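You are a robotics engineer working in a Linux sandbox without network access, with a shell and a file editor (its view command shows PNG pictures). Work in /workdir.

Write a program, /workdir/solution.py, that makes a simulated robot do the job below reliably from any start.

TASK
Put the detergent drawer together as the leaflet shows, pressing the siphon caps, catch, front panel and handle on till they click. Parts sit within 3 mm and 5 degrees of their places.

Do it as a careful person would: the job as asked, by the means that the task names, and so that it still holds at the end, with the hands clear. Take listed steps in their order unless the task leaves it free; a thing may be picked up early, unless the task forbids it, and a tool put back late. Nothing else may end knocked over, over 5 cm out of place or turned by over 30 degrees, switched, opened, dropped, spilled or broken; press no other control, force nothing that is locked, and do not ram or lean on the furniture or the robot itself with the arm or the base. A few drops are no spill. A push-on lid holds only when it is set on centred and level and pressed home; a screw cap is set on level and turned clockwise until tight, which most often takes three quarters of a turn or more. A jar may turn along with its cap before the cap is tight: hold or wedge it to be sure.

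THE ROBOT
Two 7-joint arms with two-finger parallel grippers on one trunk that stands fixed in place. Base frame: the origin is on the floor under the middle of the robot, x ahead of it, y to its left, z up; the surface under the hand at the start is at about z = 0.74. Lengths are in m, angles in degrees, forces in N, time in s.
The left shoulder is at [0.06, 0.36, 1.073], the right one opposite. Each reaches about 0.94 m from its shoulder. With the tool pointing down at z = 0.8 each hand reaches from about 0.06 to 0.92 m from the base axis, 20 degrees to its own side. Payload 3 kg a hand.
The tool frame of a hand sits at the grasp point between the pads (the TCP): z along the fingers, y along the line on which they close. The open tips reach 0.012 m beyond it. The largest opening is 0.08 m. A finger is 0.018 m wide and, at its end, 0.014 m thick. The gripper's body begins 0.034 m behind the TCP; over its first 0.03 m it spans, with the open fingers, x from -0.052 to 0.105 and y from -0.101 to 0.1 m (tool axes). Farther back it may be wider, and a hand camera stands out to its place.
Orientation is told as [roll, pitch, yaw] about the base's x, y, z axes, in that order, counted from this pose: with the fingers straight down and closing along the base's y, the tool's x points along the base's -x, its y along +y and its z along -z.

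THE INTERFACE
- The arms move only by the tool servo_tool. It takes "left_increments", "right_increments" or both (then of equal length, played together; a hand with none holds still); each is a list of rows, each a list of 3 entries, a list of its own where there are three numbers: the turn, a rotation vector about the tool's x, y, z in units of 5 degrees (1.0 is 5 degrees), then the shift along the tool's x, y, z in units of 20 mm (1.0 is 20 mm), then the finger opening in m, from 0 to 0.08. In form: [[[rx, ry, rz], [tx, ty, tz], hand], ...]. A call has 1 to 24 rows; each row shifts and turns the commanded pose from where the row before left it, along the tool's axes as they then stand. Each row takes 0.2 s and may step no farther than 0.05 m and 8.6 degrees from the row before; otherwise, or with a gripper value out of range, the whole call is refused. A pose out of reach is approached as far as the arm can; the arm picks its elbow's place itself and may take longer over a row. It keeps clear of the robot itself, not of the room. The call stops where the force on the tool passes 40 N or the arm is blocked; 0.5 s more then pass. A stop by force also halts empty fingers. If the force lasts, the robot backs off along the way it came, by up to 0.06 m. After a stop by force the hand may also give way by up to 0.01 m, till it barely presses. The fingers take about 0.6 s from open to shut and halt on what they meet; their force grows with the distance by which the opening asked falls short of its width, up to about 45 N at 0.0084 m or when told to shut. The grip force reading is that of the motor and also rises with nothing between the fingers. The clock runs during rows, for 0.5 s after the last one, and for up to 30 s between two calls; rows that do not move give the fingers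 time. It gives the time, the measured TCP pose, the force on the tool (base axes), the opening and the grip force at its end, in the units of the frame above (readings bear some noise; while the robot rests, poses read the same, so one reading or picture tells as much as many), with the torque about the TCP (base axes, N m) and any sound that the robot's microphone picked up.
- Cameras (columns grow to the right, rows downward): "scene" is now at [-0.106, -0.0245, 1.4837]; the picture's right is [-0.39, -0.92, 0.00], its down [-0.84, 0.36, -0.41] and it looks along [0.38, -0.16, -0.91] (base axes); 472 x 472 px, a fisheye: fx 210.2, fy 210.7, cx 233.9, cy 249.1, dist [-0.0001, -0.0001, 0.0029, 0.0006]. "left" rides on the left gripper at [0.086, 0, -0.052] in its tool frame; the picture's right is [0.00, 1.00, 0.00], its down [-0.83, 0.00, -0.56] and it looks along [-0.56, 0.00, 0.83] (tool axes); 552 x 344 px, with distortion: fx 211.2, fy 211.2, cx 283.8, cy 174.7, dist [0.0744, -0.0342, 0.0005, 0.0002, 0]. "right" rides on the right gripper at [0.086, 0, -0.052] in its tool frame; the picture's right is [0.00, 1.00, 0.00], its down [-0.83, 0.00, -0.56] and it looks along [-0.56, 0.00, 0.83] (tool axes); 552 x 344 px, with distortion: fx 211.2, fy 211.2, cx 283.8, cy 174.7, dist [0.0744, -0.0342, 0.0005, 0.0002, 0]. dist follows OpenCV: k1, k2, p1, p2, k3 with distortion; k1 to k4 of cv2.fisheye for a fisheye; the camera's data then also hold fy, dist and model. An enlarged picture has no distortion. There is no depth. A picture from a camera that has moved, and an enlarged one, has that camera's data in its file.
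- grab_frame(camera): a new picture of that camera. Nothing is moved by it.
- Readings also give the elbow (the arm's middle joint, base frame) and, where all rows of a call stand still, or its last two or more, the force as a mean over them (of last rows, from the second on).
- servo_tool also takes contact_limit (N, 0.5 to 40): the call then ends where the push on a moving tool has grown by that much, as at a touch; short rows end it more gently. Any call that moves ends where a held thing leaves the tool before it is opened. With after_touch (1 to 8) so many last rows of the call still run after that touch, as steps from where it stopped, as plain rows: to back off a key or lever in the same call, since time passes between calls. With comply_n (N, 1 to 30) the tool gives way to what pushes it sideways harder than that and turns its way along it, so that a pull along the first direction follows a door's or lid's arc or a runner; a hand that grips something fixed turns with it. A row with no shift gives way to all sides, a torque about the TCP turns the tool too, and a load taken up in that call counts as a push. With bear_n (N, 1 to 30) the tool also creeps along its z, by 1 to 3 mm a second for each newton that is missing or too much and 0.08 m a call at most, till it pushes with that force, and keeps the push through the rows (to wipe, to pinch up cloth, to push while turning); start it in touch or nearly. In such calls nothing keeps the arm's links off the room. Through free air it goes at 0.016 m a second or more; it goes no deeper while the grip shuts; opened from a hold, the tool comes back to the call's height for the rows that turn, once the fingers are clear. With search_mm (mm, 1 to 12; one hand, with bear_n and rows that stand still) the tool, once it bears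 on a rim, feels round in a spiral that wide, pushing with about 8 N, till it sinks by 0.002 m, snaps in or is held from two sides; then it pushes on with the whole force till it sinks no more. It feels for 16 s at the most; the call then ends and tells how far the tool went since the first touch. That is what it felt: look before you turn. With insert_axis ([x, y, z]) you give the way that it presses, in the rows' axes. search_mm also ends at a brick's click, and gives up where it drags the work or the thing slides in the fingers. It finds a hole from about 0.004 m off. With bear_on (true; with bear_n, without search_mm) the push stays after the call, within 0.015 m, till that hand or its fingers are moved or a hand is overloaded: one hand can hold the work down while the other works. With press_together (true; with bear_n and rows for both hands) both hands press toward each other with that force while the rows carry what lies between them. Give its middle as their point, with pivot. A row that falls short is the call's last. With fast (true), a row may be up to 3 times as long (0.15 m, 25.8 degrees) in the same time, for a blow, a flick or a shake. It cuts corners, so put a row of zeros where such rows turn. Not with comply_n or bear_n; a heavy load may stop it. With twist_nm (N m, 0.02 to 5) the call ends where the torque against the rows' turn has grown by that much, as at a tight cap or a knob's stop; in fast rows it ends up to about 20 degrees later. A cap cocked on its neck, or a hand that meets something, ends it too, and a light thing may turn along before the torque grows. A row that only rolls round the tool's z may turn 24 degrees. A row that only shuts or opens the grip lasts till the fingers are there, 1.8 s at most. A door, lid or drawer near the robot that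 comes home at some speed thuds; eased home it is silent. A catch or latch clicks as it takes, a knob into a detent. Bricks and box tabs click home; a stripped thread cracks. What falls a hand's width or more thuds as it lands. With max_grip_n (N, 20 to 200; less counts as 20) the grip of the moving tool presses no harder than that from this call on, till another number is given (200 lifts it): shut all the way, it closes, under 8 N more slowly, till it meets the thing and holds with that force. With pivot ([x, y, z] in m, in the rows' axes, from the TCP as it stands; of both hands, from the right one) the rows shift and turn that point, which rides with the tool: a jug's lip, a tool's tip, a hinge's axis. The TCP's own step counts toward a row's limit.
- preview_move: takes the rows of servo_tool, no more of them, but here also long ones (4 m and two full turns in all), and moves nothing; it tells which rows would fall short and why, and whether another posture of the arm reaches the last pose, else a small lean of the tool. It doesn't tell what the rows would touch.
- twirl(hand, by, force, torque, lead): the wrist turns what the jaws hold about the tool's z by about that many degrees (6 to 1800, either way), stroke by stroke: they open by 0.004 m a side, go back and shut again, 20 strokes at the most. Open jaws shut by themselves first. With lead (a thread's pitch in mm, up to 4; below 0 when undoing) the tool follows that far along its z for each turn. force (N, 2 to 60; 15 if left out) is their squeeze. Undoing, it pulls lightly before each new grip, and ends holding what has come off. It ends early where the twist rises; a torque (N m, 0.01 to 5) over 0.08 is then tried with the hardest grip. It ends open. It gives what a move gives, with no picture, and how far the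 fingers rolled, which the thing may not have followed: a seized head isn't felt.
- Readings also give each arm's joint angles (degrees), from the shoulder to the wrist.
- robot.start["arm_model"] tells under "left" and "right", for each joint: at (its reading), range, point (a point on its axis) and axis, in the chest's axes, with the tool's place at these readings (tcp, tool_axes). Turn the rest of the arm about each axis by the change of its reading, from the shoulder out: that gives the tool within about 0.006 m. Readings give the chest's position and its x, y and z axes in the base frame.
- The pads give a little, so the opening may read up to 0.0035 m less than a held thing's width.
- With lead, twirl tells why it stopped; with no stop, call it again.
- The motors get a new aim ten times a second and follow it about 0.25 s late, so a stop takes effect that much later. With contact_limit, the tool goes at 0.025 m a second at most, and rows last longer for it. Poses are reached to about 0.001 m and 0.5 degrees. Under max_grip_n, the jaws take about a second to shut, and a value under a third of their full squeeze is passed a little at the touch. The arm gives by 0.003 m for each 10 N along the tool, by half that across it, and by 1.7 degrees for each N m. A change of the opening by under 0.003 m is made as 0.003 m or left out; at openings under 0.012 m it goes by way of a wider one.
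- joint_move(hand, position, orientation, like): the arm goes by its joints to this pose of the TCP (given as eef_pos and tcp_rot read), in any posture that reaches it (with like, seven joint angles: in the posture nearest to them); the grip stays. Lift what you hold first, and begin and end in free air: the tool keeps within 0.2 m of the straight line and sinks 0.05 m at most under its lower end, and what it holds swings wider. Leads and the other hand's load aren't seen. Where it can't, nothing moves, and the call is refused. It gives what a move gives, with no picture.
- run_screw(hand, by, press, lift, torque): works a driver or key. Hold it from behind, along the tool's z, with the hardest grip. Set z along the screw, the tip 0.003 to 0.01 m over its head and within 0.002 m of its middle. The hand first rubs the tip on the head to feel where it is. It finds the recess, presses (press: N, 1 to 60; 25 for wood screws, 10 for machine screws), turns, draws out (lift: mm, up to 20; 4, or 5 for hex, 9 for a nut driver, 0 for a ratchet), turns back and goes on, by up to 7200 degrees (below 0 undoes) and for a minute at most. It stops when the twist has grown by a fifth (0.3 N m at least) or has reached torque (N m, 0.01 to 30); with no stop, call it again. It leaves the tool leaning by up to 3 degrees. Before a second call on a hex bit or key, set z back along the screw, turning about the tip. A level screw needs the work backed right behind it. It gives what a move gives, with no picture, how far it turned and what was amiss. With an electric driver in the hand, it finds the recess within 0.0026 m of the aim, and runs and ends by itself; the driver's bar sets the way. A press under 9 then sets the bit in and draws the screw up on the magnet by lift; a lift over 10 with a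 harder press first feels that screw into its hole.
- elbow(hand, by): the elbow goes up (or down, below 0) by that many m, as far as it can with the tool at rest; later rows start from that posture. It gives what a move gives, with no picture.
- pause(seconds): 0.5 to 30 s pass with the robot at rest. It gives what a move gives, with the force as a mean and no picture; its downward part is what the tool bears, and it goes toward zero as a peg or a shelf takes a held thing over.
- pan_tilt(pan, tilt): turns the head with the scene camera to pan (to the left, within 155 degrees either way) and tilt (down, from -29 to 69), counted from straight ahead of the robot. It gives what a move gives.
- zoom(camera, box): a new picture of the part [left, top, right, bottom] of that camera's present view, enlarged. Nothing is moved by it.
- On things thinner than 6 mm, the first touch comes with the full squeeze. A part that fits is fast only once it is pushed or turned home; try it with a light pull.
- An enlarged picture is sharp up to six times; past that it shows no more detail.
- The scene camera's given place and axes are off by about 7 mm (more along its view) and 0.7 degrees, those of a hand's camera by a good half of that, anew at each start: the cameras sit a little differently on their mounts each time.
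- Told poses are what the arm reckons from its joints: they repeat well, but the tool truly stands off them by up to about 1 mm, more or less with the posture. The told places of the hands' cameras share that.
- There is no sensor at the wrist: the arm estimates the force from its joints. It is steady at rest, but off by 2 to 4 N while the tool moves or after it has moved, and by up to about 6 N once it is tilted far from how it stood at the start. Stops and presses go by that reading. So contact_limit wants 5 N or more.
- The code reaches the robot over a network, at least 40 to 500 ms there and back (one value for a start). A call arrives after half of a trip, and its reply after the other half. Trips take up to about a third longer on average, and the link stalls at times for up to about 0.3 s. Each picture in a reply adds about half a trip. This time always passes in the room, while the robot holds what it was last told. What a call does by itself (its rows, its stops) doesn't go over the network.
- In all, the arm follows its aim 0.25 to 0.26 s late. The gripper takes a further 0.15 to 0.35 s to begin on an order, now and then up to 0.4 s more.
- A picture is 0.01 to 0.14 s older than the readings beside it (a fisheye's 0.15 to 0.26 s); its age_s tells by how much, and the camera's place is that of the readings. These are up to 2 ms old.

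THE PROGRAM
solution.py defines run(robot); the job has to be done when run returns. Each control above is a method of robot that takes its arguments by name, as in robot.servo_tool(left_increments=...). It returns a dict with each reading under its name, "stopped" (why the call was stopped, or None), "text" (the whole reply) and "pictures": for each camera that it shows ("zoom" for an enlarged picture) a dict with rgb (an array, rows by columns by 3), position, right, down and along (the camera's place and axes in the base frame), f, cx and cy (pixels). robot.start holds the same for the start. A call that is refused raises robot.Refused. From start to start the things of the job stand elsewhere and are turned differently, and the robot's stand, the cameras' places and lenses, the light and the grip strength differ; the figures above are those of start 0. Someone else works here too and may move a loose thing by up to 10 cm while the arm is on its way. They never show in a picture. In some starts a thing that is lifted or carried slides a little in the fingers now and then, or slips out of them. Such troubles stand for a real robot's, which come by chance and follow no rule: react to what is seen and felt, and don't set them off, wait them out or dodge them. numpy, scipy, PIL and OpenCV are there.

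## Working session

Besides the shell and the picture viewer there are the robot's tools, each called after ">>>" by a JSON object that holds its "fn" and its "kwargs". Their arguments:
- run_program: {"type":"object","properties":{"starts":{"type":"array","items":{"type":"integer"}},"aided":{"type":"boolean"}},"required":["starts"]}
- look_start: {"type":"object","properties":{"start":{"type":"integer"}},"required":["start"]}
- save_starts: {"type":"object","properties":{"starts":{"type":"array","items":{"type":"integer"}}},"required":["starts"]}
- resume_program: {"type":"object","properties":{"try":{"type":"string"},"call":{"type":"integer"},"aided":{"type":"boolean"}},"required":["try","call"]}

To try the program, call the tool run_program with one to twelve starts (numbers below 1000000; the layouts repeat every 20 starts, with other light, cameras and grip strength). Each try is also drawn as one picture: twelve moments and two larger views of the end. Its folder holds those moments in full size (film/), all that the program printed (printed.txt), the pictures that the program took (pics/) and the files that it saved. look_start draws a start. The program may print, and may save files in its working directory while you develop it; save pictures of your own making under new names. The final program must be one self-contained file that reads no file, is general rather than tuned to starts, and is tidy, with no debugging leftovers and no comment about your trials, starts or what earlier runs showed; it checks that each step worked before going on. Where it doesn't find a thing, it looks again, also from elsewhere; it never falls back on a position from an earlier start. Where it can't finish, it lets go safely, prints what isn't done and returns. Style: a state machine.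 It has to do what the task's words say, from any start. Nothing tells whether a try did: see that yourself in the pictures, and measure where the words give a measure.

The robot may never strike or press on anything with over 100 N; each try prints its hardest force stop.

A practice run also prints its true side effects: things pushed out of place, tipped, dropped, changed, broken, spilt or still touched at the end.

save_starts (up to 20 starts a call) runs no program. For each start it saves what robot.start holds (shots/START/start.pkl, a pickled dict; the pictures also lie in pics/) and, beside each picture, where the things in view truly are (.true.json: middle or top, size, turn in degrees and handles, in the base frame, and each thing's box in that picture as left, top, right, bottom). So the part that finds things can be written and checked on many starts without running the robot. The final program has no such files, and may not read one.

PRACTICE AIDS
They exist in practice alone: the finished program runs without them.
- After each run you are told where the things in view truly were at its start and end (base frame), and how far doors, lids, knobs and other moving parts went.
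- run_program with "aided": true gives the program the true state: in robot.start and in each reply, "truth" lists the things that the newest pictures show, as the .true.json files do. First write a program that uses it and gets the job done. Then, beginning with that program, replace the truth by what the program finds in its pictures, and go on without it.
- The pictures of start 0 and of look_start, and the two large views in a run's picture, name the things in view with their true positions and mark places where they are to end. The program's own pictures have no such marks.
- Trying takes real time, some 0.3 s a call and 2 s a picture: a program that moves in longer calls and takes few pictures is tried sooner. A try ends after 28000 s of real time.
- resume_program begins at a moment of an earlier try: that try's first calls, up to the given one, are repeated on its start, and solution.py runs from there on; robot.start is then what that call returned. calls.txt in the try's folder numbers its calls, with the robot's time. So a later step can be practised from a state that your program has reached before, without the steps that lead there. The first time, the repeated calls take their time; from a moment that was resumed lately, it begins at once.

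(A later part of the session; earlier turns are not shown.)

```bash
cd /workdir; cat src/30_views.py
```

```text
Panel needs the wall trick (jams on wall top at 48).
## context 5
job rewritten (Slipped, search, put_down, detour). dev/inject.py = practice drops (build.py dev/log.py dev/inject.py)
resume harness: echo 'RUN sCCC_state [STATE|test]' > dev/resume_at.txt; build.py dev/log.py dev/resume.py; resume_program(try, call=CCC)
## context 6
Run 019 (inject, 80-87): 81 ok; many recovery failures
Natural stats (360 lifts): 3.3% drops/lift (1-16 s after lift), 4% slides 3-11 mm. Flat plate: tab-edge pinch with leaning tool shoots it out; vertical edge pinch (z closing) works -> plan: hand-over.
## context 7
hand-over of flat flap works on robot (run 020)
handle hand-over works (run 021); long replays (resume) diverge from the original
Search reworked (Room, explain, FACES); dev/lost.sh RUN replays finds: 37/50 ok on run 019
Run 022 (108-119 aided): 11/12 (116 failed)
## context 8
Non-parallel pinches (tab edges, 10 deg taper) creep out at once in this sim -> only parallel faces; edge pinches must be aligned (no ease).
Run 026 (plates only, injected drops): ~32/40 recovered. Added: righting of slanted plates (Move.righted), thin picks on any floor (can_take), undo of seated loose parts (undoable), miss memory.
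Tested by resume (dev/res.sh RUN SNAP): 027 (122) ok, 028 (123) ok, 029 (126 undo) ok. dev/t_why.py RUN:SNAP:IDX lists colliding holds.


# ---------------------------------------------------------------- pictures and edge fitting

@dataclass(eq=False)
class Lens:
    """What has been learnt about one camera: its mount's error, focal error and colour cast."""
    error: np.ndarray = field(default_factory=lambda: np.zeros(7))
    cast: np.ndarray = field(default_factory=lambda: np.zeros(2))


LENS_SPREAD = np.array([4 * MM] * 3 + [0.007] * 3 + [0.002])
WOBBLE = np.array([0.4 * MM] * 3 + [0.001] * 3)


def likeness(chroma, colour):
    """From 0 to 1: how well each chroma value fits a colour, which shade makes paler."""
    colour = np.array(colour, np.float32)
    size = float(colour @ colour)
    share = np.clip(chroma @ colour / size, 0.7, 1.8)[..., None] if size > 0.1 else 1.0
    spread = 0.11 + 0.09 * size ** 0.5
    return np.exp(-0.5 * ((chroma - share * colour) ** 2).sum(-1) / spread ** 2)


class View:
    """One picture of a hand camera, with what is needed to project into it."""

    def __init__(self, picture, lens, hidden_by=()):
        self.lens, self.hidden_by, self.wobble, self.play = lens, list(hidden_by), np.zeros(6), 1.0
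        self.rgb = np.asarray(picture["rgb"])
        self.size = np.array(self.rgb.shape[1::-1])
        self.told = shift(*picture["position"])
        axes = np.array([picture["right"], picture["down"], picture["along"]], float).T
        self.told[:3, :3] = Rotation.from_matrix(axes).as_matrix()
        self.f, self.middle = float(picture["f"]), np.array([picture["cx"], picture["cy"]], float)
        self.bend = tuple(picture.get("dist", (0.0, 0.0))[:2])
        self.smooth = cv2.GaussianBlur(self.rgb.astype(np.float32), (0, 0), 0.8) + 8
        self.unexplained = np.ones(self.rgb.shape[:2], np.float32)

    def pose(self):
        return self.told @ twist(self.lens.error[:6]) @ twist(self.wobble)

    def chroma(self, colours):
        return np.log(colours[..., ::2] / colours[..., 1:2]) - self.lens.cast.astype(np.float32)

    def project(self, points):
        """Pixels and depths of points in the base frame."""
        local = apply(inv(self.pose()), points)
        flat = local[..., :2] / np.maximum(local[..., 2:], 1e-3)
        square = np.minimum((flat ** 2).sum(-1, keepdims=True), 2.2)
        flat = flat * (1 + self.bend[0] * square + self.bend[1] * square ** 2)
        return flat * self.f * (1 + self.lens.error[6]) + self.middle, local[..., 2]

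    def inside(self, pixels, margin=0):
        return ((pixels >= margin) & (pixels <= self.size - 1 - margin)).all(-1)

    def sample(self, pixels, image=None):
        pixels = pixels.astype(np.float32)
        image = self.smooth if image is None else image
        return cv2.remap(image, pixels[..., 0], pixels[..., 1], cv2.INTER_LINEAR, borderMode=cv2.BORDER_REPLICATE)

    def learn_cast(self):
        """Takes the lens's colour cast from the mat."""
        for _ in range(2):
            chroma = self.chroma(self.smooth)
            mat = chroma[(chroma[..., 0] < -0.12) & (chroma[..., 1] < 0)]
            if len(mat) > 2000:
                self.lens.cast = self.lens.cast + np.median(mat, axis=0) - MAT

    def shares(self):
        """For each colour, how surely each pixel has that one rather than another."""
        chroma = self.chroma(self.smooth)
        fits = np.array([likeness(chroma, colour) ** 2 for colour in COLOURS])
        return dict(zip(COLOURS, (fits / (fits.sum(0) + 0.003)).astype(np.float32)))

    def explain(self, bodies):
        """Notes the pixels that lie on the edges and creases of these bodies."""
        points = np.vstack([apply(body.pose, body.shape.outline) for body in bodies])
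        for body in bodies:
            points = points[~body.hides(points, self.pose()[:3, 3], -0.3 * MM)]
        pixels, depth = self.project(points)
        self.unexplained = np.ones(self.rgb.shape[:2], np.float32)
        for pixel in np.round(4 * pixels[self.inside(pixels) & (depth > 0.02)]).astype(int).tolist():
            cv2.circle(self.unexplained, pixel, 7, 0.0, -1, shift=2)

    def covered(self, bodies, margin):
        """The pixels that show these bodies, grown by the margin, or a hand."""
        mask = np.zeros(self.rgb.shape[:2], np.uint8)
        for body in list(bodies) + self.hidden_by:
            for piece in body.shape.pieces:
                first, second = np.triu_indices(min(len(piece), 8), 1)
                along = np.linspace(0, 1, 3 + int(body.shape.radius / 0.03))[:, None, None]
                points = np.vstack([piece, *(piece[first] * along + piece[second] * (1 - along))])
                pixels, depth = self.project(apply(body.pose, points))
                ahead = (depth > 0.01) & (np.abs(pixels - self.middle) < 8 * self.f).all(1)
                if ahead.sum() > 2:
                    hull = cv2.convexHull(np.round(pixels[ahead]).astype(np.int32))
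                    grown = (1.5 * MM if body in self.hidden_by else margin) * self.f / np.median(depth[ahead])
                    cv2.fillConvexPoly(mask, hull, 1)
                    cv2.polylines(mask, [hull], True, 1, int(np.clip(2 * grown, 1, 80)))
        return mask


class Trace:
    """A body's visible edge points in one view, each with the picture's edges found across it."""
    PEAKS = 4

    def __init__(self, view, body, others, reach, most=400):
        self.view, self.body = view, body
        shape, eye = body.shape, view.pose()[:3, 3]
        toward = unit(apply(inv(body.pose), eye) - shape.points)
        facing = np.stack([(shape.one * toward).sum(1), (shape.two * toward).sum(1)], 1)
        rim = (facing > 0).sum(1) == 1
        world = apply(body.pose, shape.points)
        pixels, depth = view.project(world)
        keep = (rim | (shape.sharp & (facing > 0).all(1))) & view.inside(pixels, 4) & (depth > 0.02)
        keep = np.flatnonzero(keep & (np.abs((shape.tangents * toward).sum(1)) < 0.95))
        thinning = max(1.0, len(keep) / (2 * most))
        keep = keep[np.arange(0, len(keep) - 0.5, thinning).astype(int)]
        keep = keep[~body.hides(world[keep], eye)]
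        for other in others:
            if other is not body:
                keep = keep[~other.hides(world[keep], eye)]
        for other in view.hidden_by:
            keep = keep[~other.hides(world[keep], eye, 1.5 * MM)]
        self.count, self.index = len(keep), keep
        self.world, self.pixels, self.rim = world[keep], pixels[keep], rim[keep]
        self.scale = view.f / depth[keep]
        self.length = shape.step * thinning
        if self.count:
            self._search(facing[keep], reach)

    def _search(self, facing, reach):
        view, shape, axes = self.view, self.body.shape, self.body.pose[:3, :3]
        one, two = shape.one[self.index] @ axes.T, shape.two[self.index] @ axes.T
        first = np.where(self.rim, facing[:, 0] > 0, one[:, 2] > two[:, 2])[:, None]
        main, other = np.where(first, one, two), np.where(first, two, one)
        along = view.project(self.world + shape.tangents[self.index] @ axes.T * MM)[0] - self.pixels
        outward = unit(other - main * (main * other).sum(1, keepdims=True))
        normal = unit(along[:, ::-1] * (1, -1))
        side = ((view.project(self.world + outward * MM)[0] - self.pixels) * normal).sum(1, keepdims=True)
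        self.normal = np.where(side < 0, -normal, normal)

        span = int(np.clip(reach * np.median(self.scale), 3, 90)) + 4
        across = np.arange(-span, span + 1.0)
        line = self.pixels[:, None] + self.normal[:, None] * across[:, None]
        stride = along * np.where(shape.sharp[self.index], 0.4, 0.2)[:, None] * shape.step / MM
        colours = np.mean([view.sample(line + k * stride[:, None]) for k in (-1, -0.5, 0, 0.5, 1)], 0)
        slope = colours[:, 2:] - colours[:, :-2]
        steep = np.linalg.norm(slope, axis=2)
        before, here, after = steep[:, 1:-3], steep[:, 2:-2], steep[:, 3:-1]
        peak = (here > before) & (here >= after) & view.inside(line[:, 3:-3], 2)
        offset = across[3:-3] + 0.5 * (after - before) / np.maximum(2 * here - before - after, 1e-6)

        own = likeness(view.chroma(colours), shape.colour)
        darker = np.log(colours[:, 1:-5].sum(2) / colours[:, 5:-1].sum(2))
        lit = (main[:, 2] > 0.7) & (~self.rim | (shape.colour == WHITE and axes[2, 2] > 0.7))
        contrast = np.where(lit[:, None], np.maximum(darker, -0.15 * darker), 0.8 * np.abs(darker))
        contrast = contrast + self.rim[:, None] * 0.4 * np.maximum(own[:, :-6] - own[:, 6:], 0)
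        fitting = np.maximum(own[:, :-6], own[:, 1:-5])
        strength = peak * np.minimum(1, 0.1 + 2 * fitting) * contrast ** 2 / (contrast ** 2 + 0.08 ** 2)
        strength *= 0.5 + 0.5 * contrast / (contrast + 0.25)
        best = np.argsort(-strength, axis=1)[:, :self.PEAKS + span // 12]
        self.strength = np.take_along_axis(strength, best, 1)
        self.offset = np.where(self.strength > 0, np.take_along_axis(offset, best, 1), 1e3)
        self.noise = np.hypot(0.5, 0.3 * MM * self.scale)

    def gradients(self):
        """Pixels that each edge moves for a step of the body (base axes) and of the lens."""
        camera = self.view.pose()
        local = apply(inv(camera), self.world)
        radial = (self.normal * local[:, :2]).sum(1)
        pull = np.c_[self.normal, -radial / local[:, 2]] * self.scale[:, None]
        force = pull @ camera[:3, :3].T
        by_body = np.c_[force, np.cross(self.world - self.body.centre(), force)]
        return by_body, np.c_[-pull, -np.cross(local, pull), radial * self.scale]

    def matches(self, moved=0.0, slack=0.0):
        """The weight and offset of the best edge near each point, after it has moved by so many pixels."""
        width = np.hypot(self.noise * 1.3, slack * self.scale)[:, None]
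        rest = self.offset - np.asarray(moved)[..., None]
        weight = self.strength * np.exp(-0.5 * (rest / width) ** 2)
        total = weight.sum(-1) + 1e-9
        return weight.max(-1), (weight * rest).sum(-1) / total

    def trust(self):
        return min(1.0, self.length / 0.012) / self.noise ** 2


def nudged(body, step):
    """The body's pose after a shift and a turn about its centre, both in base axes."""
    about = shift(*body.centre())
    return about @ twist(step) @ inv(about) @ body.pose


def offset_from(body, pose):
    """The step that leads from the given pose to the body's."""
    about = shift(*apply(pose, body.shape.middle))
    return untwist(inv(about) @ body.pose @ inv(pose) @ about)


def spread(across, up, tilt, yaw):
    """How far a pose may be off, as a matrix: sideways and upward in mm, tilted and turned in degrees."""
    return np.diag(np.r_[np.array([across, across, up]) * MM, np.radians([tilt, tilt, yaw])])


def slide_in(tool, body, slip, swing):
    """How far a body may be off in the fingers: it slips (mm) and swings (degrees) between the pads."""
    axes, lever = tool[:3, :3], body.centre() - tool[:3, 3]
    turns = axes * np.radians([0.7, swing, 0.7])
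    return np.block([[axes * np.array([slip, 0.6, slip]) * MM, np.cross(turns.T, lever).T], [np.zeros((3, 3)), turns]])


def traces_of(body, views, others, reach):
    return [t for t in (Trace(v, body, others, reach) for v in views) if t.count >= 5]


def edge_score(body, views, others=()):
    """The share of the body's visible edges that the pictures show, and their length."""
    traces = traces_of(body, views, others, 1.5 * MM)
    length = sum(t.count * t.length for t in traces)
    return sum(t.matches()[0].sum() * t.length for t in traces) / max(length, 1e-6), length


def fit(body, views, doubt, others=(), tries=60):
    """Moves the body to where its edges suit the views best, within the doubt. Returns the edge score."""
    start, sizes = body.pose.copy(), np.linalg.norm(doubt, axis=1)
    reach = 2 * (sizes[:3].max() + sizes[3:].max() * body.shape.radius * 0.7)
    random = np.random.default_rng(0)
    coarse = np.geomspace(max(reach / 5, 0.4 * MM), 0.3 * MM, 9)
    for count, slacks in ((tries, coarse), (1, (0.6 * MM, 0.3 * MM, 0, 0)), (1, (0, 0))):
        traces = traces_of(body, views, others, reach if count > 1 else 2.5 * MM)
        if not traces:
            return 0.0
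        slopes = [t.gradients()[0] @ doubt for t in traces]
        done = np.linalg.solve(doubt, offset_from(body, start))
        steps = random.normal(size=(count, 6)) * (np.arange(count) > 0)[:, None]
        for slack in slacks:
            normal, target, gain = np.tile(np.eye(6), (count, 1, 1)), -(done + steps), 0.0
            for trace, slope in zip(traces, slopes):
                weight, rest = trace.matches(steps @ slope.T, slack)
                gain = gain + weight.sum(1) * trace.length / 0.012
                weight = weight * trace.trust()
                normal += (weight @ (slope[:, :, None] * slope[:, None]).reshape(-1, 36)).reshape(-1, 6, 6)
                target += (weight * rest) @ slope
            steps = steps + np.linalg.solve(normal, target[..., None])[..., 0]
        best = np.argmax(gain - 0.05 * ((done + steps) ** 2).sum(1))
        body.pose = nudged(body, doubt @ steps[best])
    return edge_score(body, views, others)[0]


def support(body, views, others=()):
    """The length of the body's edges that the views bear out beyond chance, each view being fitted on its own."""
    total = 0.0
    for view in views:
        seen = Body(body.shape, body.pose)
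        fit(seen, [view], spread(0.7, 0.3, 0.2, 1), others, 6)
        for trace in traces_of(seen, [view], others, 1.5 * MM):
            total += (trace.matches()[0] - 0.2) @ view.sample(trace.pixels[None], view.unexplained)[0] * trace.length
    return total


def pin(view, body, doubt, others=()):
    """Moves the view, not the body, till the body's edges suit it. Returns the edge score."""
    seen = Body(body.shape, body.pose.copy())
    score = fit(seen, [view], doubt, [other for other in others if other is not body])
    view.wobble = untwist(inv(view.told @ twist(view.lens.error[:6])) @ body.pose @ inv(seen.pose) @ view.pose())
    return score


def adjust(doubts, views, others=(), lenses=(), slacks=(0.6 * MM, 0.3 * MM, 0)):
    """Fits the bodies and the given lenses together. Each view may stand off its told place a little."""
    bodies, lenses = list(doubts), list(lenses)
    starts = [b.pose.copy() for b in bodies]
    others = bodies + [other for other in others if other not in bodies]
    scales = block_diag(*doubts.values(), *[np.diag(LENS_SPREAD)] * len(lenses), *[np.diag(WOBBLE * v.play) for v in views])
    at_lens = 6 * len(bodies)
    at_view = at_lens + 7 * len(lenses)
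    for slack in slacks:
        done = [offset_from(b, s) for b, s in zip(bodies, starts)] + [k.error for k in lenses] + [v.wobble for v in views]
        done = np.linalg.solve(scales, np.concatenate(done))
        traces, slopes = [], []
        for i, body in enumerate(bodies):
            for trace in traces_of(body, views, others, 2.5 * slack + 2 * MM):
                by_body, by_lens = trace.gradients()
                k = at_view + 6 * views.index(trace.view)
                slope = np.zeros((trace.count, len(scales)))
                slope[:, 6 * i:6 * i + 6], slope[:, k:k + 6] = by_body, by_lens[:, :6]
                if trace.view.lens in lenses:
                    j = at_lens + 7 * lenses.index(trace.view.lens)
                    slope[:, j:j + 7] = by_lens
                traces.append(trace)
                slopes.append(slope @ scales)
        step = np.zeros(len(scales))
        for _ in range(5):
            normal, target = np.eye(len(scales)), -(done + step)
            for trace, slope in zip(traces, slopes):
                weight, rest = trace.matches(slope @ step, slack)
                normal += slope.T @ (slope * (weight * trace.trust())[:, None])
                target += slope.T @ (weight * trace.trust() * rest)
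            step += np.linalg.solve(normal, target)
        step = scales @ step
        for body, pose in [(body, nudged(body, step[6 * i:6 * i + 6])) for i, body in enumerate(bodies)]:
            body.pose = pose
        for i, lens in enumerate(lenses):
            lens.error = lens.error + step[at_lens + 7 * i:at_lens + 7 * i + 7]
        for i, view in enumerate(views):
            view.wobble = view.wobble + step[at_view + 6 * i:at_view + 6 * i + 6]
```

```bash
cd /workdir && cat src/35_finding.py src/37_search.py
```

```text
# ---------------------------------------------------------------- finding things

class Chart:
    """Views laid flat on a patch of the table, less what the known bodies and the hands hide."""

    def __init__(self, views, known=(), middle=(0.72, 0.0), half=(0.46, 0.8), cell=4 * MM, margin=6 * MM):
        self.views, self.cell = views, cell
        axes = [m + cell * np.arange(-round(h / cell), round(h / cell) + 1) for m, h in zip(middle, half)]
        self.grid = np.stack(np.meshgrid(*axes, indexing="ij"), -1)
        self.masks = [view.covered(known, margin) for view in views]

    def layers(self, colour, height=0.0):
        """For each view, how surely each cell shows the colour at this height; NaN where it is not seen."""
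        points = np.dstack([self.grid, np.full(self.grid.shape[:2], TABLE + height)])
        layers = []
        for view, mask in zip(self.views, self.masks):
            pixels, depth = view.project(points)
            seen = view.inside(pixels) & (depth > 0.02) & (view.sample(pixels, mask) == 0)
            layers.append(np.where(seen, view.sample(pixels, view.shares[colour]), np.nan))
        return np.array(layers)

    def somewhere(self, colour, heights=(0.0,), unseen=0.0):
        return np.nan_to_num(np.fmax.reduce(np.vstack([self.layers(colour, h) for h in heights])), nan=unseen)

    def everywhere(self, colour, heights=(0.0,), unseen=0.0):
        return np.nan_to_num(np.fmin.reduce(np.vstack([self.layers(colour, h) for h in heights])), nan=unseen)

    def cells(self, points):
        return (np.asarray(points)[..., :2] - self.grid[0, 0]) / self.cell

    def lookup(self, image, points):
        index = np.round(self.cells(points)).astype(int).clip(0, np.array(image.shape) - 1)
        return image[index[..., 0], index[..., 1]]

    def best_place(self, patterns, yaws, reach):
        """Where patterns (a map, and a region as a test of x and y) fit best. Returns the pose and the mean fit."""
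        steps = self.cell * np.arange(-round(reach / self.cell), round(reach / self.cell) + 1)
        offsets = np.dstack(np.meshgrid(steps, steps, indexing="ij"))
        best = None, -1.0
        for yaw in yaws:
            x, y = np.moveaxis(offsets @ turn("z", yaw)[:2, :2], 2, 0)
            score = sum(cv2.filter2D(image, -1, (region(x, y) / region(x, y).sum()).astype(np.float32),
                                     borderType=cv2.BORDER_CONSTANT) for image, region in patterns) / len(patterns)
            if score.max() > best[1]:
                best = on_table(*self.grid[np.unravel_index(score.argmax(), score.shape)], yaw), score.max()
        return best

    def shadow(self, body, view):
        """The cells that the body hides in this view."""
        eye, image = view.pose()[:3, 3], np.zeros(self.grid.shape[:2], np.float32)
        for piece in body.shape.pieces:
            rays = apply(body.pose, piece) - eye
            cells = self.cells(eye + rays * (TABLE - eye[2]) / np.minimum(rays[:, 2:], -0.01))
            middle = cells.mean(0)
            cells = cells - 0.4 * unit(cells - middle)
            cv2.fillConvexPoly(image, cv2.convexHull(np.round(cells[:, ::-1] * 8).astype(np.int32)), 1.0, shift=3)
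        return image


def band(half_x, half_y, inner, outer):
    """The region between two margins around a rectangle."""
    def region(x, y):
        beyond = np.maximum(np.abs(x) - half_x, np.abs(y) - half_y)
        return (beyond > inner) & (beyond < outer)
    return region


def find_leaflet(views):
    """The standing leaflet, by its lower edge."""
    chart = Chart(views)
    edge = band(1.0, 0.21, 0.004, 0.025)
    patterns = [(chart.everywhere(WHITE, unseen=0.5), lambda x, y: (x > 0.004) & (x < 0.03) & (np.abs(y) < 0.206)),
                (chart.somewhere(MAT, unseen=0.5), lambda x, y: (x < -0.004) & (x > -0.02) & (np.abs(y) < 0.23)),
                (chart.somewhere(MAT, unseen=0.5), lambda x, y: (x > 0) & (x < 0.08) & edge(x, y))]
    pose, score = chart.best_place(patterns, np.arange(-40, 41, 2), 0.26)
    return Body(SHAPES["leaflet"], pose) if score > 0.7 else None


def find_box(name, views, known):
    """The shell or the holder, by its footprint; which end is the front is left open."""
    chart = Chart(views, known)
    if name == "shell":
        half, heights = (0.08, 0.11), (0.0, 0.05)
        inside = 1 - np.maximum(chart.somewhere(MAT, heights, 0.5), chart.somewhere(WOOD, heights))
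    else:
        half, heights = (0.115, 0.08), (0.005,)
        inside = chart.somewhere(WOOD, heights, 0.4)
    patterns = [(inside, band(*half, -0.03, -0.002)), (chart.somewhere(MAT, heights, 0.5), band(*half, 0.002, 0.016))]
    pose, score = chart.best_place(patterns, np.arange(0, 180, 3), 0.17)
    return Body(SHAPES[name], pose) if score > 0.72 else None


class Table:
    """Where the table top is, and what stands on it besides the known bodies."""

    def __init__(self, views, known):
        self.chart = chart = Chart(views, known, margin=0.012)
        mat = chart.somewhere(MAT, unseen=-1.0)
        sure = cv2.morphologyEx((mat > 0.7).astype(np.uint8), cv2.MORPH_OPEN, np.ones((7, 7), np.uint8))
        top = cv2.fillConvexPoly(np.zeros_like(sure), cv2.convexHull(cv2.findNonZero(sure)), 1)
        self.to_edge = cv2.distanceTransform(np.pad(top, 1), cv2.DIST_L2, 5)[1:-1, 1:-1] * chart.cell
        strange = ((mat >= 0) & (mat < 0.3) & (self.to_edge > 0.012)).astype(np.uint8)
        count, labels = cv2.connectedComponents(cv2.morphologyEx(strange, cv2.MORPH_OPEN, np.ones((8, 8), np.uint8)))
        self.clutter = []
        for label in range(1, count):
            outline = cv2.convexHull(chart.grid[labels == label].astype(np.float32))[:, 0]
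            middle = outline.mean(0)
            shape = Shape([prism((outline - middle) / MM, "z", (0, 105))], step=8.0)
            self.clutter.append(Body(shape, on_table(*middle, 0)))

    def inland(self, points):
        """How far each point lies from the table's edge."""
        return self.chart.lookup(self.to_edge, points)


def resting(shape, rest, x, y, yaw):
    """The pose of a shape that rests on the table in the given attitude, with its middle over x, y."""
    pose = turn("z", yaw) @ rest
    middle = apply(pose, shape.middle)
    return shift(x - middle[0], y - middle[1], TABLE - apply(pose, shape.corners)[:, 2].min()) @ pose


def match_outline(kind, views, known, seed):
    """The resting poses near the seed whose outlines cover the most of the part's colour, best first.
    Each comes with a measure of how well the colour fills its outline and ends there."""
    shape = kind.shape
    chart = Chart(views, known, seed, [2.4 * shape.radius] * 2, shape.radius / 24, 3 * MM)
    layers = chart.layers(shape.colour)
    used = np.argsort(np.isnan(layers[:, 36:-36, 36:-36]).mean((1, 2)))[:3]
    evidence = np.pad(np.nan_to_num(2 * layers - 1, nan=-0.1), ((0, 0), (16, 16), (16, 16))).astype(np.float32)

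    def place(rest, yaw):
        body = Body(shape, resting(shape, rest, *seed, yaw))
        shadows = {i: chart.shadow(body, views[i]) for i in used}
        score = sum(cv2.matchTemplate(evidence[i], shadows[i], cv2.TM_CCORR) for i in used)
        row, column = np.unravel_index(score.argmax(), score.shape)
        area = sum((shadows[i] * ~np.isnan(layers[i])).sum() for i in used) + 0.3 * shadows[used[0]].sum()
        beyond = [cv2.dilate(shadows[i], np.ones((17, 17))) > cv2.dilate(shadows[i], np.ones((9, 9))) for i in used]
        spill = np.concatenate([evidence[i, row:, column:][:len(ring), :len(ring)][ring] for i, ring in zip(used, beyond)])
        body.pose = shift(*(np.array([row, column]) - 16) * chart.cell) @ body.pose
        return score.max(), score.max() / max(area, 1) - 2 * np.maximum(spill, 0).sum() / max(len(spill), 1), body

    rough = sorted(((place(rest, yaw)[0], rest, yaw) for rest, yaws in kind.rests for yaw in yaws), key=lambda entry: -entry[0])
    return sorted((place(rest, yaw + by) for _, rest, yaw in rough[:12] for by in (-5, 0, 5)), key=lambda entry: -entry[0])


def spot(kind, views, known, table=None, near=None):
    """The likeliest resting poses of a part of this kind, apart from the known bodies; none if it is not seen."""
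    chart = Chart(views, known) if near is None else Chart(views, known, near[:2], (0.16, 0.16))
    layers = chart.layers(kind.shape.colour, 0.012)
    mean = np.nansum(layers, 0) / np.maximum((~np.isnan(layers)).sum(0), 1)
    if table is not None:
        mean = mean * (table.inland(chart.grid) > 0.008)
    size = 2 * round(0.35 * kind.shape.radius / chart.cell) + 1
    mean = cv2.GaussianBlur(mean.astype(np.float32), (2 * size + 1, 2 * size + 1), size / 2)
    peaks = np.argwhere((mean > 0.15) & (mean == cv2.dilate(mean, np.ones((2 * size + 1,) * 2, np.uint8))))
    best = []
    for peak in sorted(peaks, key=lambda p: -mean[tuple(p)])[:6]:
        found = match_outline(kind, views, known, chart.grid[tuple(peak)])
        if found and found[0][1] > 0.2 and (not best or found[0][1] > best[0][1]):
            best = found
    return [body for _, _, body in best]


FACES = Rotation.create_group("O")      # the turns that bring a box onto each of its faces


class Clues:
    """The signs of a fallen part in one view: its colour and the edges that nothing known accounts for.
    The view is laid flat on the table, so that a point shows where the ray from the eye through it lands."""
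    SLANTS = 8

    def __init__(self, view, colour, known, place):
        self.eye = view.pose()[:3, 3]
        view.explain(known)
        alike = [body for body in known if body.shape.colour == colour]
        self.chart = chart = Chart([view], alike, place[:2], (0.25, 0.25), 1.4 * MM, 2 * MM)
        points = np.dstack([chart.grid, np.full(chart.grid.shape[:2], TABLE)])
        self.colour = np.nan_to_num(2 * chart.layers(colour)[0] - 1)

        share = [np.max([body.blocks(row, self.eye) for body in known], 0) for row in np.array_split(points[::2, ::2].reshape(-1, 3), 8)]
        share = np.concatenate(share).reshape(points[::2, ::2].shape[:2]).repeat(2, 0).repeat(2, 1)[:len(points), :len(points)]
        pixels, depth = view.project(points)
        seen = view.inside(pixels, 3) & (depth > 0.02) & (view.sample(pixels, view.covered([], 0)) == 0)
        self.floor = np.where(seen, TABLE + share * (self.eye[2] - TABLE) - 3 * MM, np.inf)

        flat = np.log(view.sample(pixels)) @ np.array([[1, 1, 1], [-2, -4, 6]], np.float32).T / 3
        flat[..., 1] = cv2.GaussianBlur(flat[..., 1], (0, 0), 0.8)
        flat = 1.5 * (flat - cv2.GaussianBlur(flat, (0, 0), 2.5))
        slope = sum(cv2.Sobel(flat, cv2.CV_32F, *order) * way / 4 for order, way in (((0, 1), 1), ((1, 0), 1j)))
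        doubled = (slope ** 2).sum(2)
        steep, slant = np.sqrt(np.abs(doubled)), (np.angle(doubled) + np.pi) / 2
        strength = seen * (steep > 0.75 * cv2.dilate(steep, np.ones((5, 5)))) * steep ** 2 / (steep ** 2 + 0.08 ** 2)
        strength *= view.sample(pixels, view.unexplained)
        self.edges = {}
        for reach in (5, 2):
            layers = [(strength * np.cos(slant - k * np.pi / self.SLANTS) ** 8).astype(np.float32) for k in range(self.SLANTS)]
            grown = [cv2.dilate(layer, np.ones((reach + 1 - reach % 2,) * 2)) for layer in layers]
            self.edges[reach] = np.array([cv2.GaussianBlur(layer, (0, 0), reach / 2) for layer in grown])

    def cells(self, points):
        rays = points - self.eye.astype(points.dtype)
        stretch = np.float32(TABLE - self.eye[2]) / np.minimum(rays[..., 2:], -0.01)
        return (rays[..., :2] * stretch + (self.eye[:2] - self.chart.grid[0, 0]).astype(points.dtype)) / self.chart.cell

    def lookup(self, points):
        """The cells in which the points show, and whether nothing known hides them."""
        cells = self.cells(points)
        rows, columns = np.moveaxis((cells + 0.5).astype(np.int32).clip(0, len(self.floor) - 1), -1, 0)
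        return cells, (rows, columns), points[..., 2] > self.floor[rows, columns]


class Room:
    """How far the points round a place are from the table and the known bodies, kept in a grid."""
    CELL, SIZE, FAR = 2 * MM, (260, 260, 60), 0.01

    def __init__(self, known, place):
        self.first = np.r_[place[:2] - self.CELL * self.SIZE[0] / 2, TABLE - self.FAR]
        self.grid = np.minimum(np.zeros(self.SIZE, np.float32) + np.arange(self.SIZE[2]) * self.CELL - self.FAR, self.FAR)
        for body in known:
            low, high = self.cells(body.corners().min(0) - self.FAR), self.cells(body.corners().max(0) + self.FAR)
            for layer in range(low[2], high[2] + 1):
                cells = np.mgrid[low[0]:high[0] + 1, low[1]:high[1] + 1, layer:layer + 1].reshape(3, -1)
                self.grid[*cells] = np.minimum(self.grid[*cells], body.distance(self.first + cells.T * self.CELL))

    def cells(self, points):
        return ((points - self.first) / self.CELL + 0.5).astype(np.int32).clip(0, np.array(self.SIZE) - 1)

    def distance(self, points):
        return self.grid[*np.moveaxis(self.cells(points), -1, 0)]


class Search:
    """Finds a part that may lie in any way, by trying many poses and improving the best ones."""

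    def __init__(self, shape, views, known, place):
        self.shape, self.place, self.random = shape, place, np.random.default_rng(0)
        self.clues = [Clues(view, shape.colour, known, place) for view in views]
        self.room = Room(known, place)
        self.faces, self.normals, self.area = shape.surface(110, self.random)
        sharp = np.flatnonzero(shape.sharp)
        self.edges = sharp[np.linspace(0, len(sharp) - 1, 90).astype(int)]
        self.length = shape.step * len(sharp) / 90

    def merits(self, rotations, centres, reach):
        """For each pose, the area (m2) of the clues that speak for it, less those against it."""
        shape, turned = self.shape, rotations.transpose(0, 2, 1).astype(np.float32)

        def placed(points):
            return (points - shape.middle).astype(np.float32) @ turned + centres[:, None].astype(np.float32)
        faces, edges = placed(self.faces), placed(shape.points[self.edges])
        onward = placed(shape.points[self.edges] + 3 * MM * shape.tangents[self.edges])
        room = self.room.distance(np.hstack([faces, edges]))
        sunk, afloat = np.maximum(-room - 0.5 * MM, 0).mean(1), np.maximum(room.min(1) - 2 * MM, 0)
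        merit = -(150 * sunk + afloat) * shape.radius * len(self.clues)
        for clue in self.clues:
            toward = unit(((clue.eye - centres)[:, None] @ rotations)[:, 0]).astype(np.float32)
            _, index, shown = clue.lookup(faces)
            merit = merit + self.area * (shown * clue.colour[index] * np.maximum(toward @ self.normals.T, 0)).sum(1)
            cells, index, shown = clue.lookup(edges)
            along = clue.cells(onward) - cells
            slant = np.round(np.arctan2(along[..., 1], along[..., 0]) * clue.SLANTS / np.pi).astype(int) % clue.SLANTS
            rim = (toward @ shape.one[self.edges].T > 0) != (toward @ shape.two[self.edges].T > 0)
            merit = merit + 8 * MM * self.length * (shown * rim * (clue.edges[reach][slant, *index] - 0.15)).sum(1)
        return merit

    def merit(self, body):
        return self.merits(body.pose[None, :3, :3], body.centre()[None], 2)[0]

    def draw(self, count):
        """Random rotations and centres, more of them where the part's colour shows. Most lie on a face, or nearly."""
        random, shape = self.random, self.shape
        spots = np.r_[self.place[:2], TABLE] + random.uniform((-0.15, -0.15, 0), (0.15, 0.15, 0.075), (10 * count, 3))
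        promise = 0.0
        for clue in self.clues:
            _, index, shown = clue.lookup(spots)
            promise = promise + np.where(shown, clue.colour[index], -0.15)
        weights = np.exp(8 * np.minimum(promise / len(self.clues), 0.5))
        centres = random.choice(spots, count, p=weights / weights.sum()) + random.normal(0, 0.1 * shape.radius, (count, 3))
        tips = random.normal(0, 1, (count, 3)) * random.choice((0, 0.15, 2), (count, 1))
        yaws = np.outer(random.uniform(0, 2 * np.pi, count), (0, 0, 1))
        rotations = (Rotation.from_rotvec(tips) * Rotation.from_rotvec(yaws) * FACES[random.integers(24, size=count)]).as_matrix()
        lowest = TABLE + 4.5 * MM - (rotations[:, 2] @ (shape.corners - shape.middle).T).min(1)
        centres[:, 2] = np.where(random.random(count) < 0.6, lowest, np.maximum(centres[:, 2], lowest))
        return rotations, centres

    def guesses(self):
        """The poses found, as bodies, the best first."""
        random, radius = self.random, self.shape.radius
        draws = [self.draw(5000) for _ in range(16)]
        merits = np.concatenate([self.merits(*draw, 5) for draw in draws])
        rotations, centres = (np.concatenate(batches) for batches in zip(*draws))
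        for kept, stride, reach in ((600, 0.2, 5), (300, 0.1, 5), (150, 0.06, 5), (100, 0.03, 2)):
            best = np.argsort(-merits)[:kept]
            rotations, centres = rotations[best], centres[best]
            for _ in range(7):
                steps = random.normal(0, stride, (kept, 8, 6)) * random.uniform(0.2, 1, (kept, 8, 1)) * (np.arange(8) > 0)[:, None]
                rotations = Rotation.from_rotvec(steps[..., 3:].reshape(-1, 3)).as_matrix() @ rotations.repeat(8, 0)
                centres = (centres[:, None] + 0.5 * radius * steps[..., :3]).reshape(-1, 3)
                merits = self.merits(rotations, centres, reach)
                best = merits.reshape(kept, 8).argmax(1) + 8 * np.arange(kept)
                rotations, centres, merits = rotations[best], centres[best], merits[best]
        poses = np.tile(np.eye(4), (len(merits), 1, 1))
        poses[:, :3, :3], poses[:, :3, 3] = rotations, centres - rotations @ self.shape.middle
        return [Body(self.shape, poses[i]) for i in np.argsort(-merits)]
```

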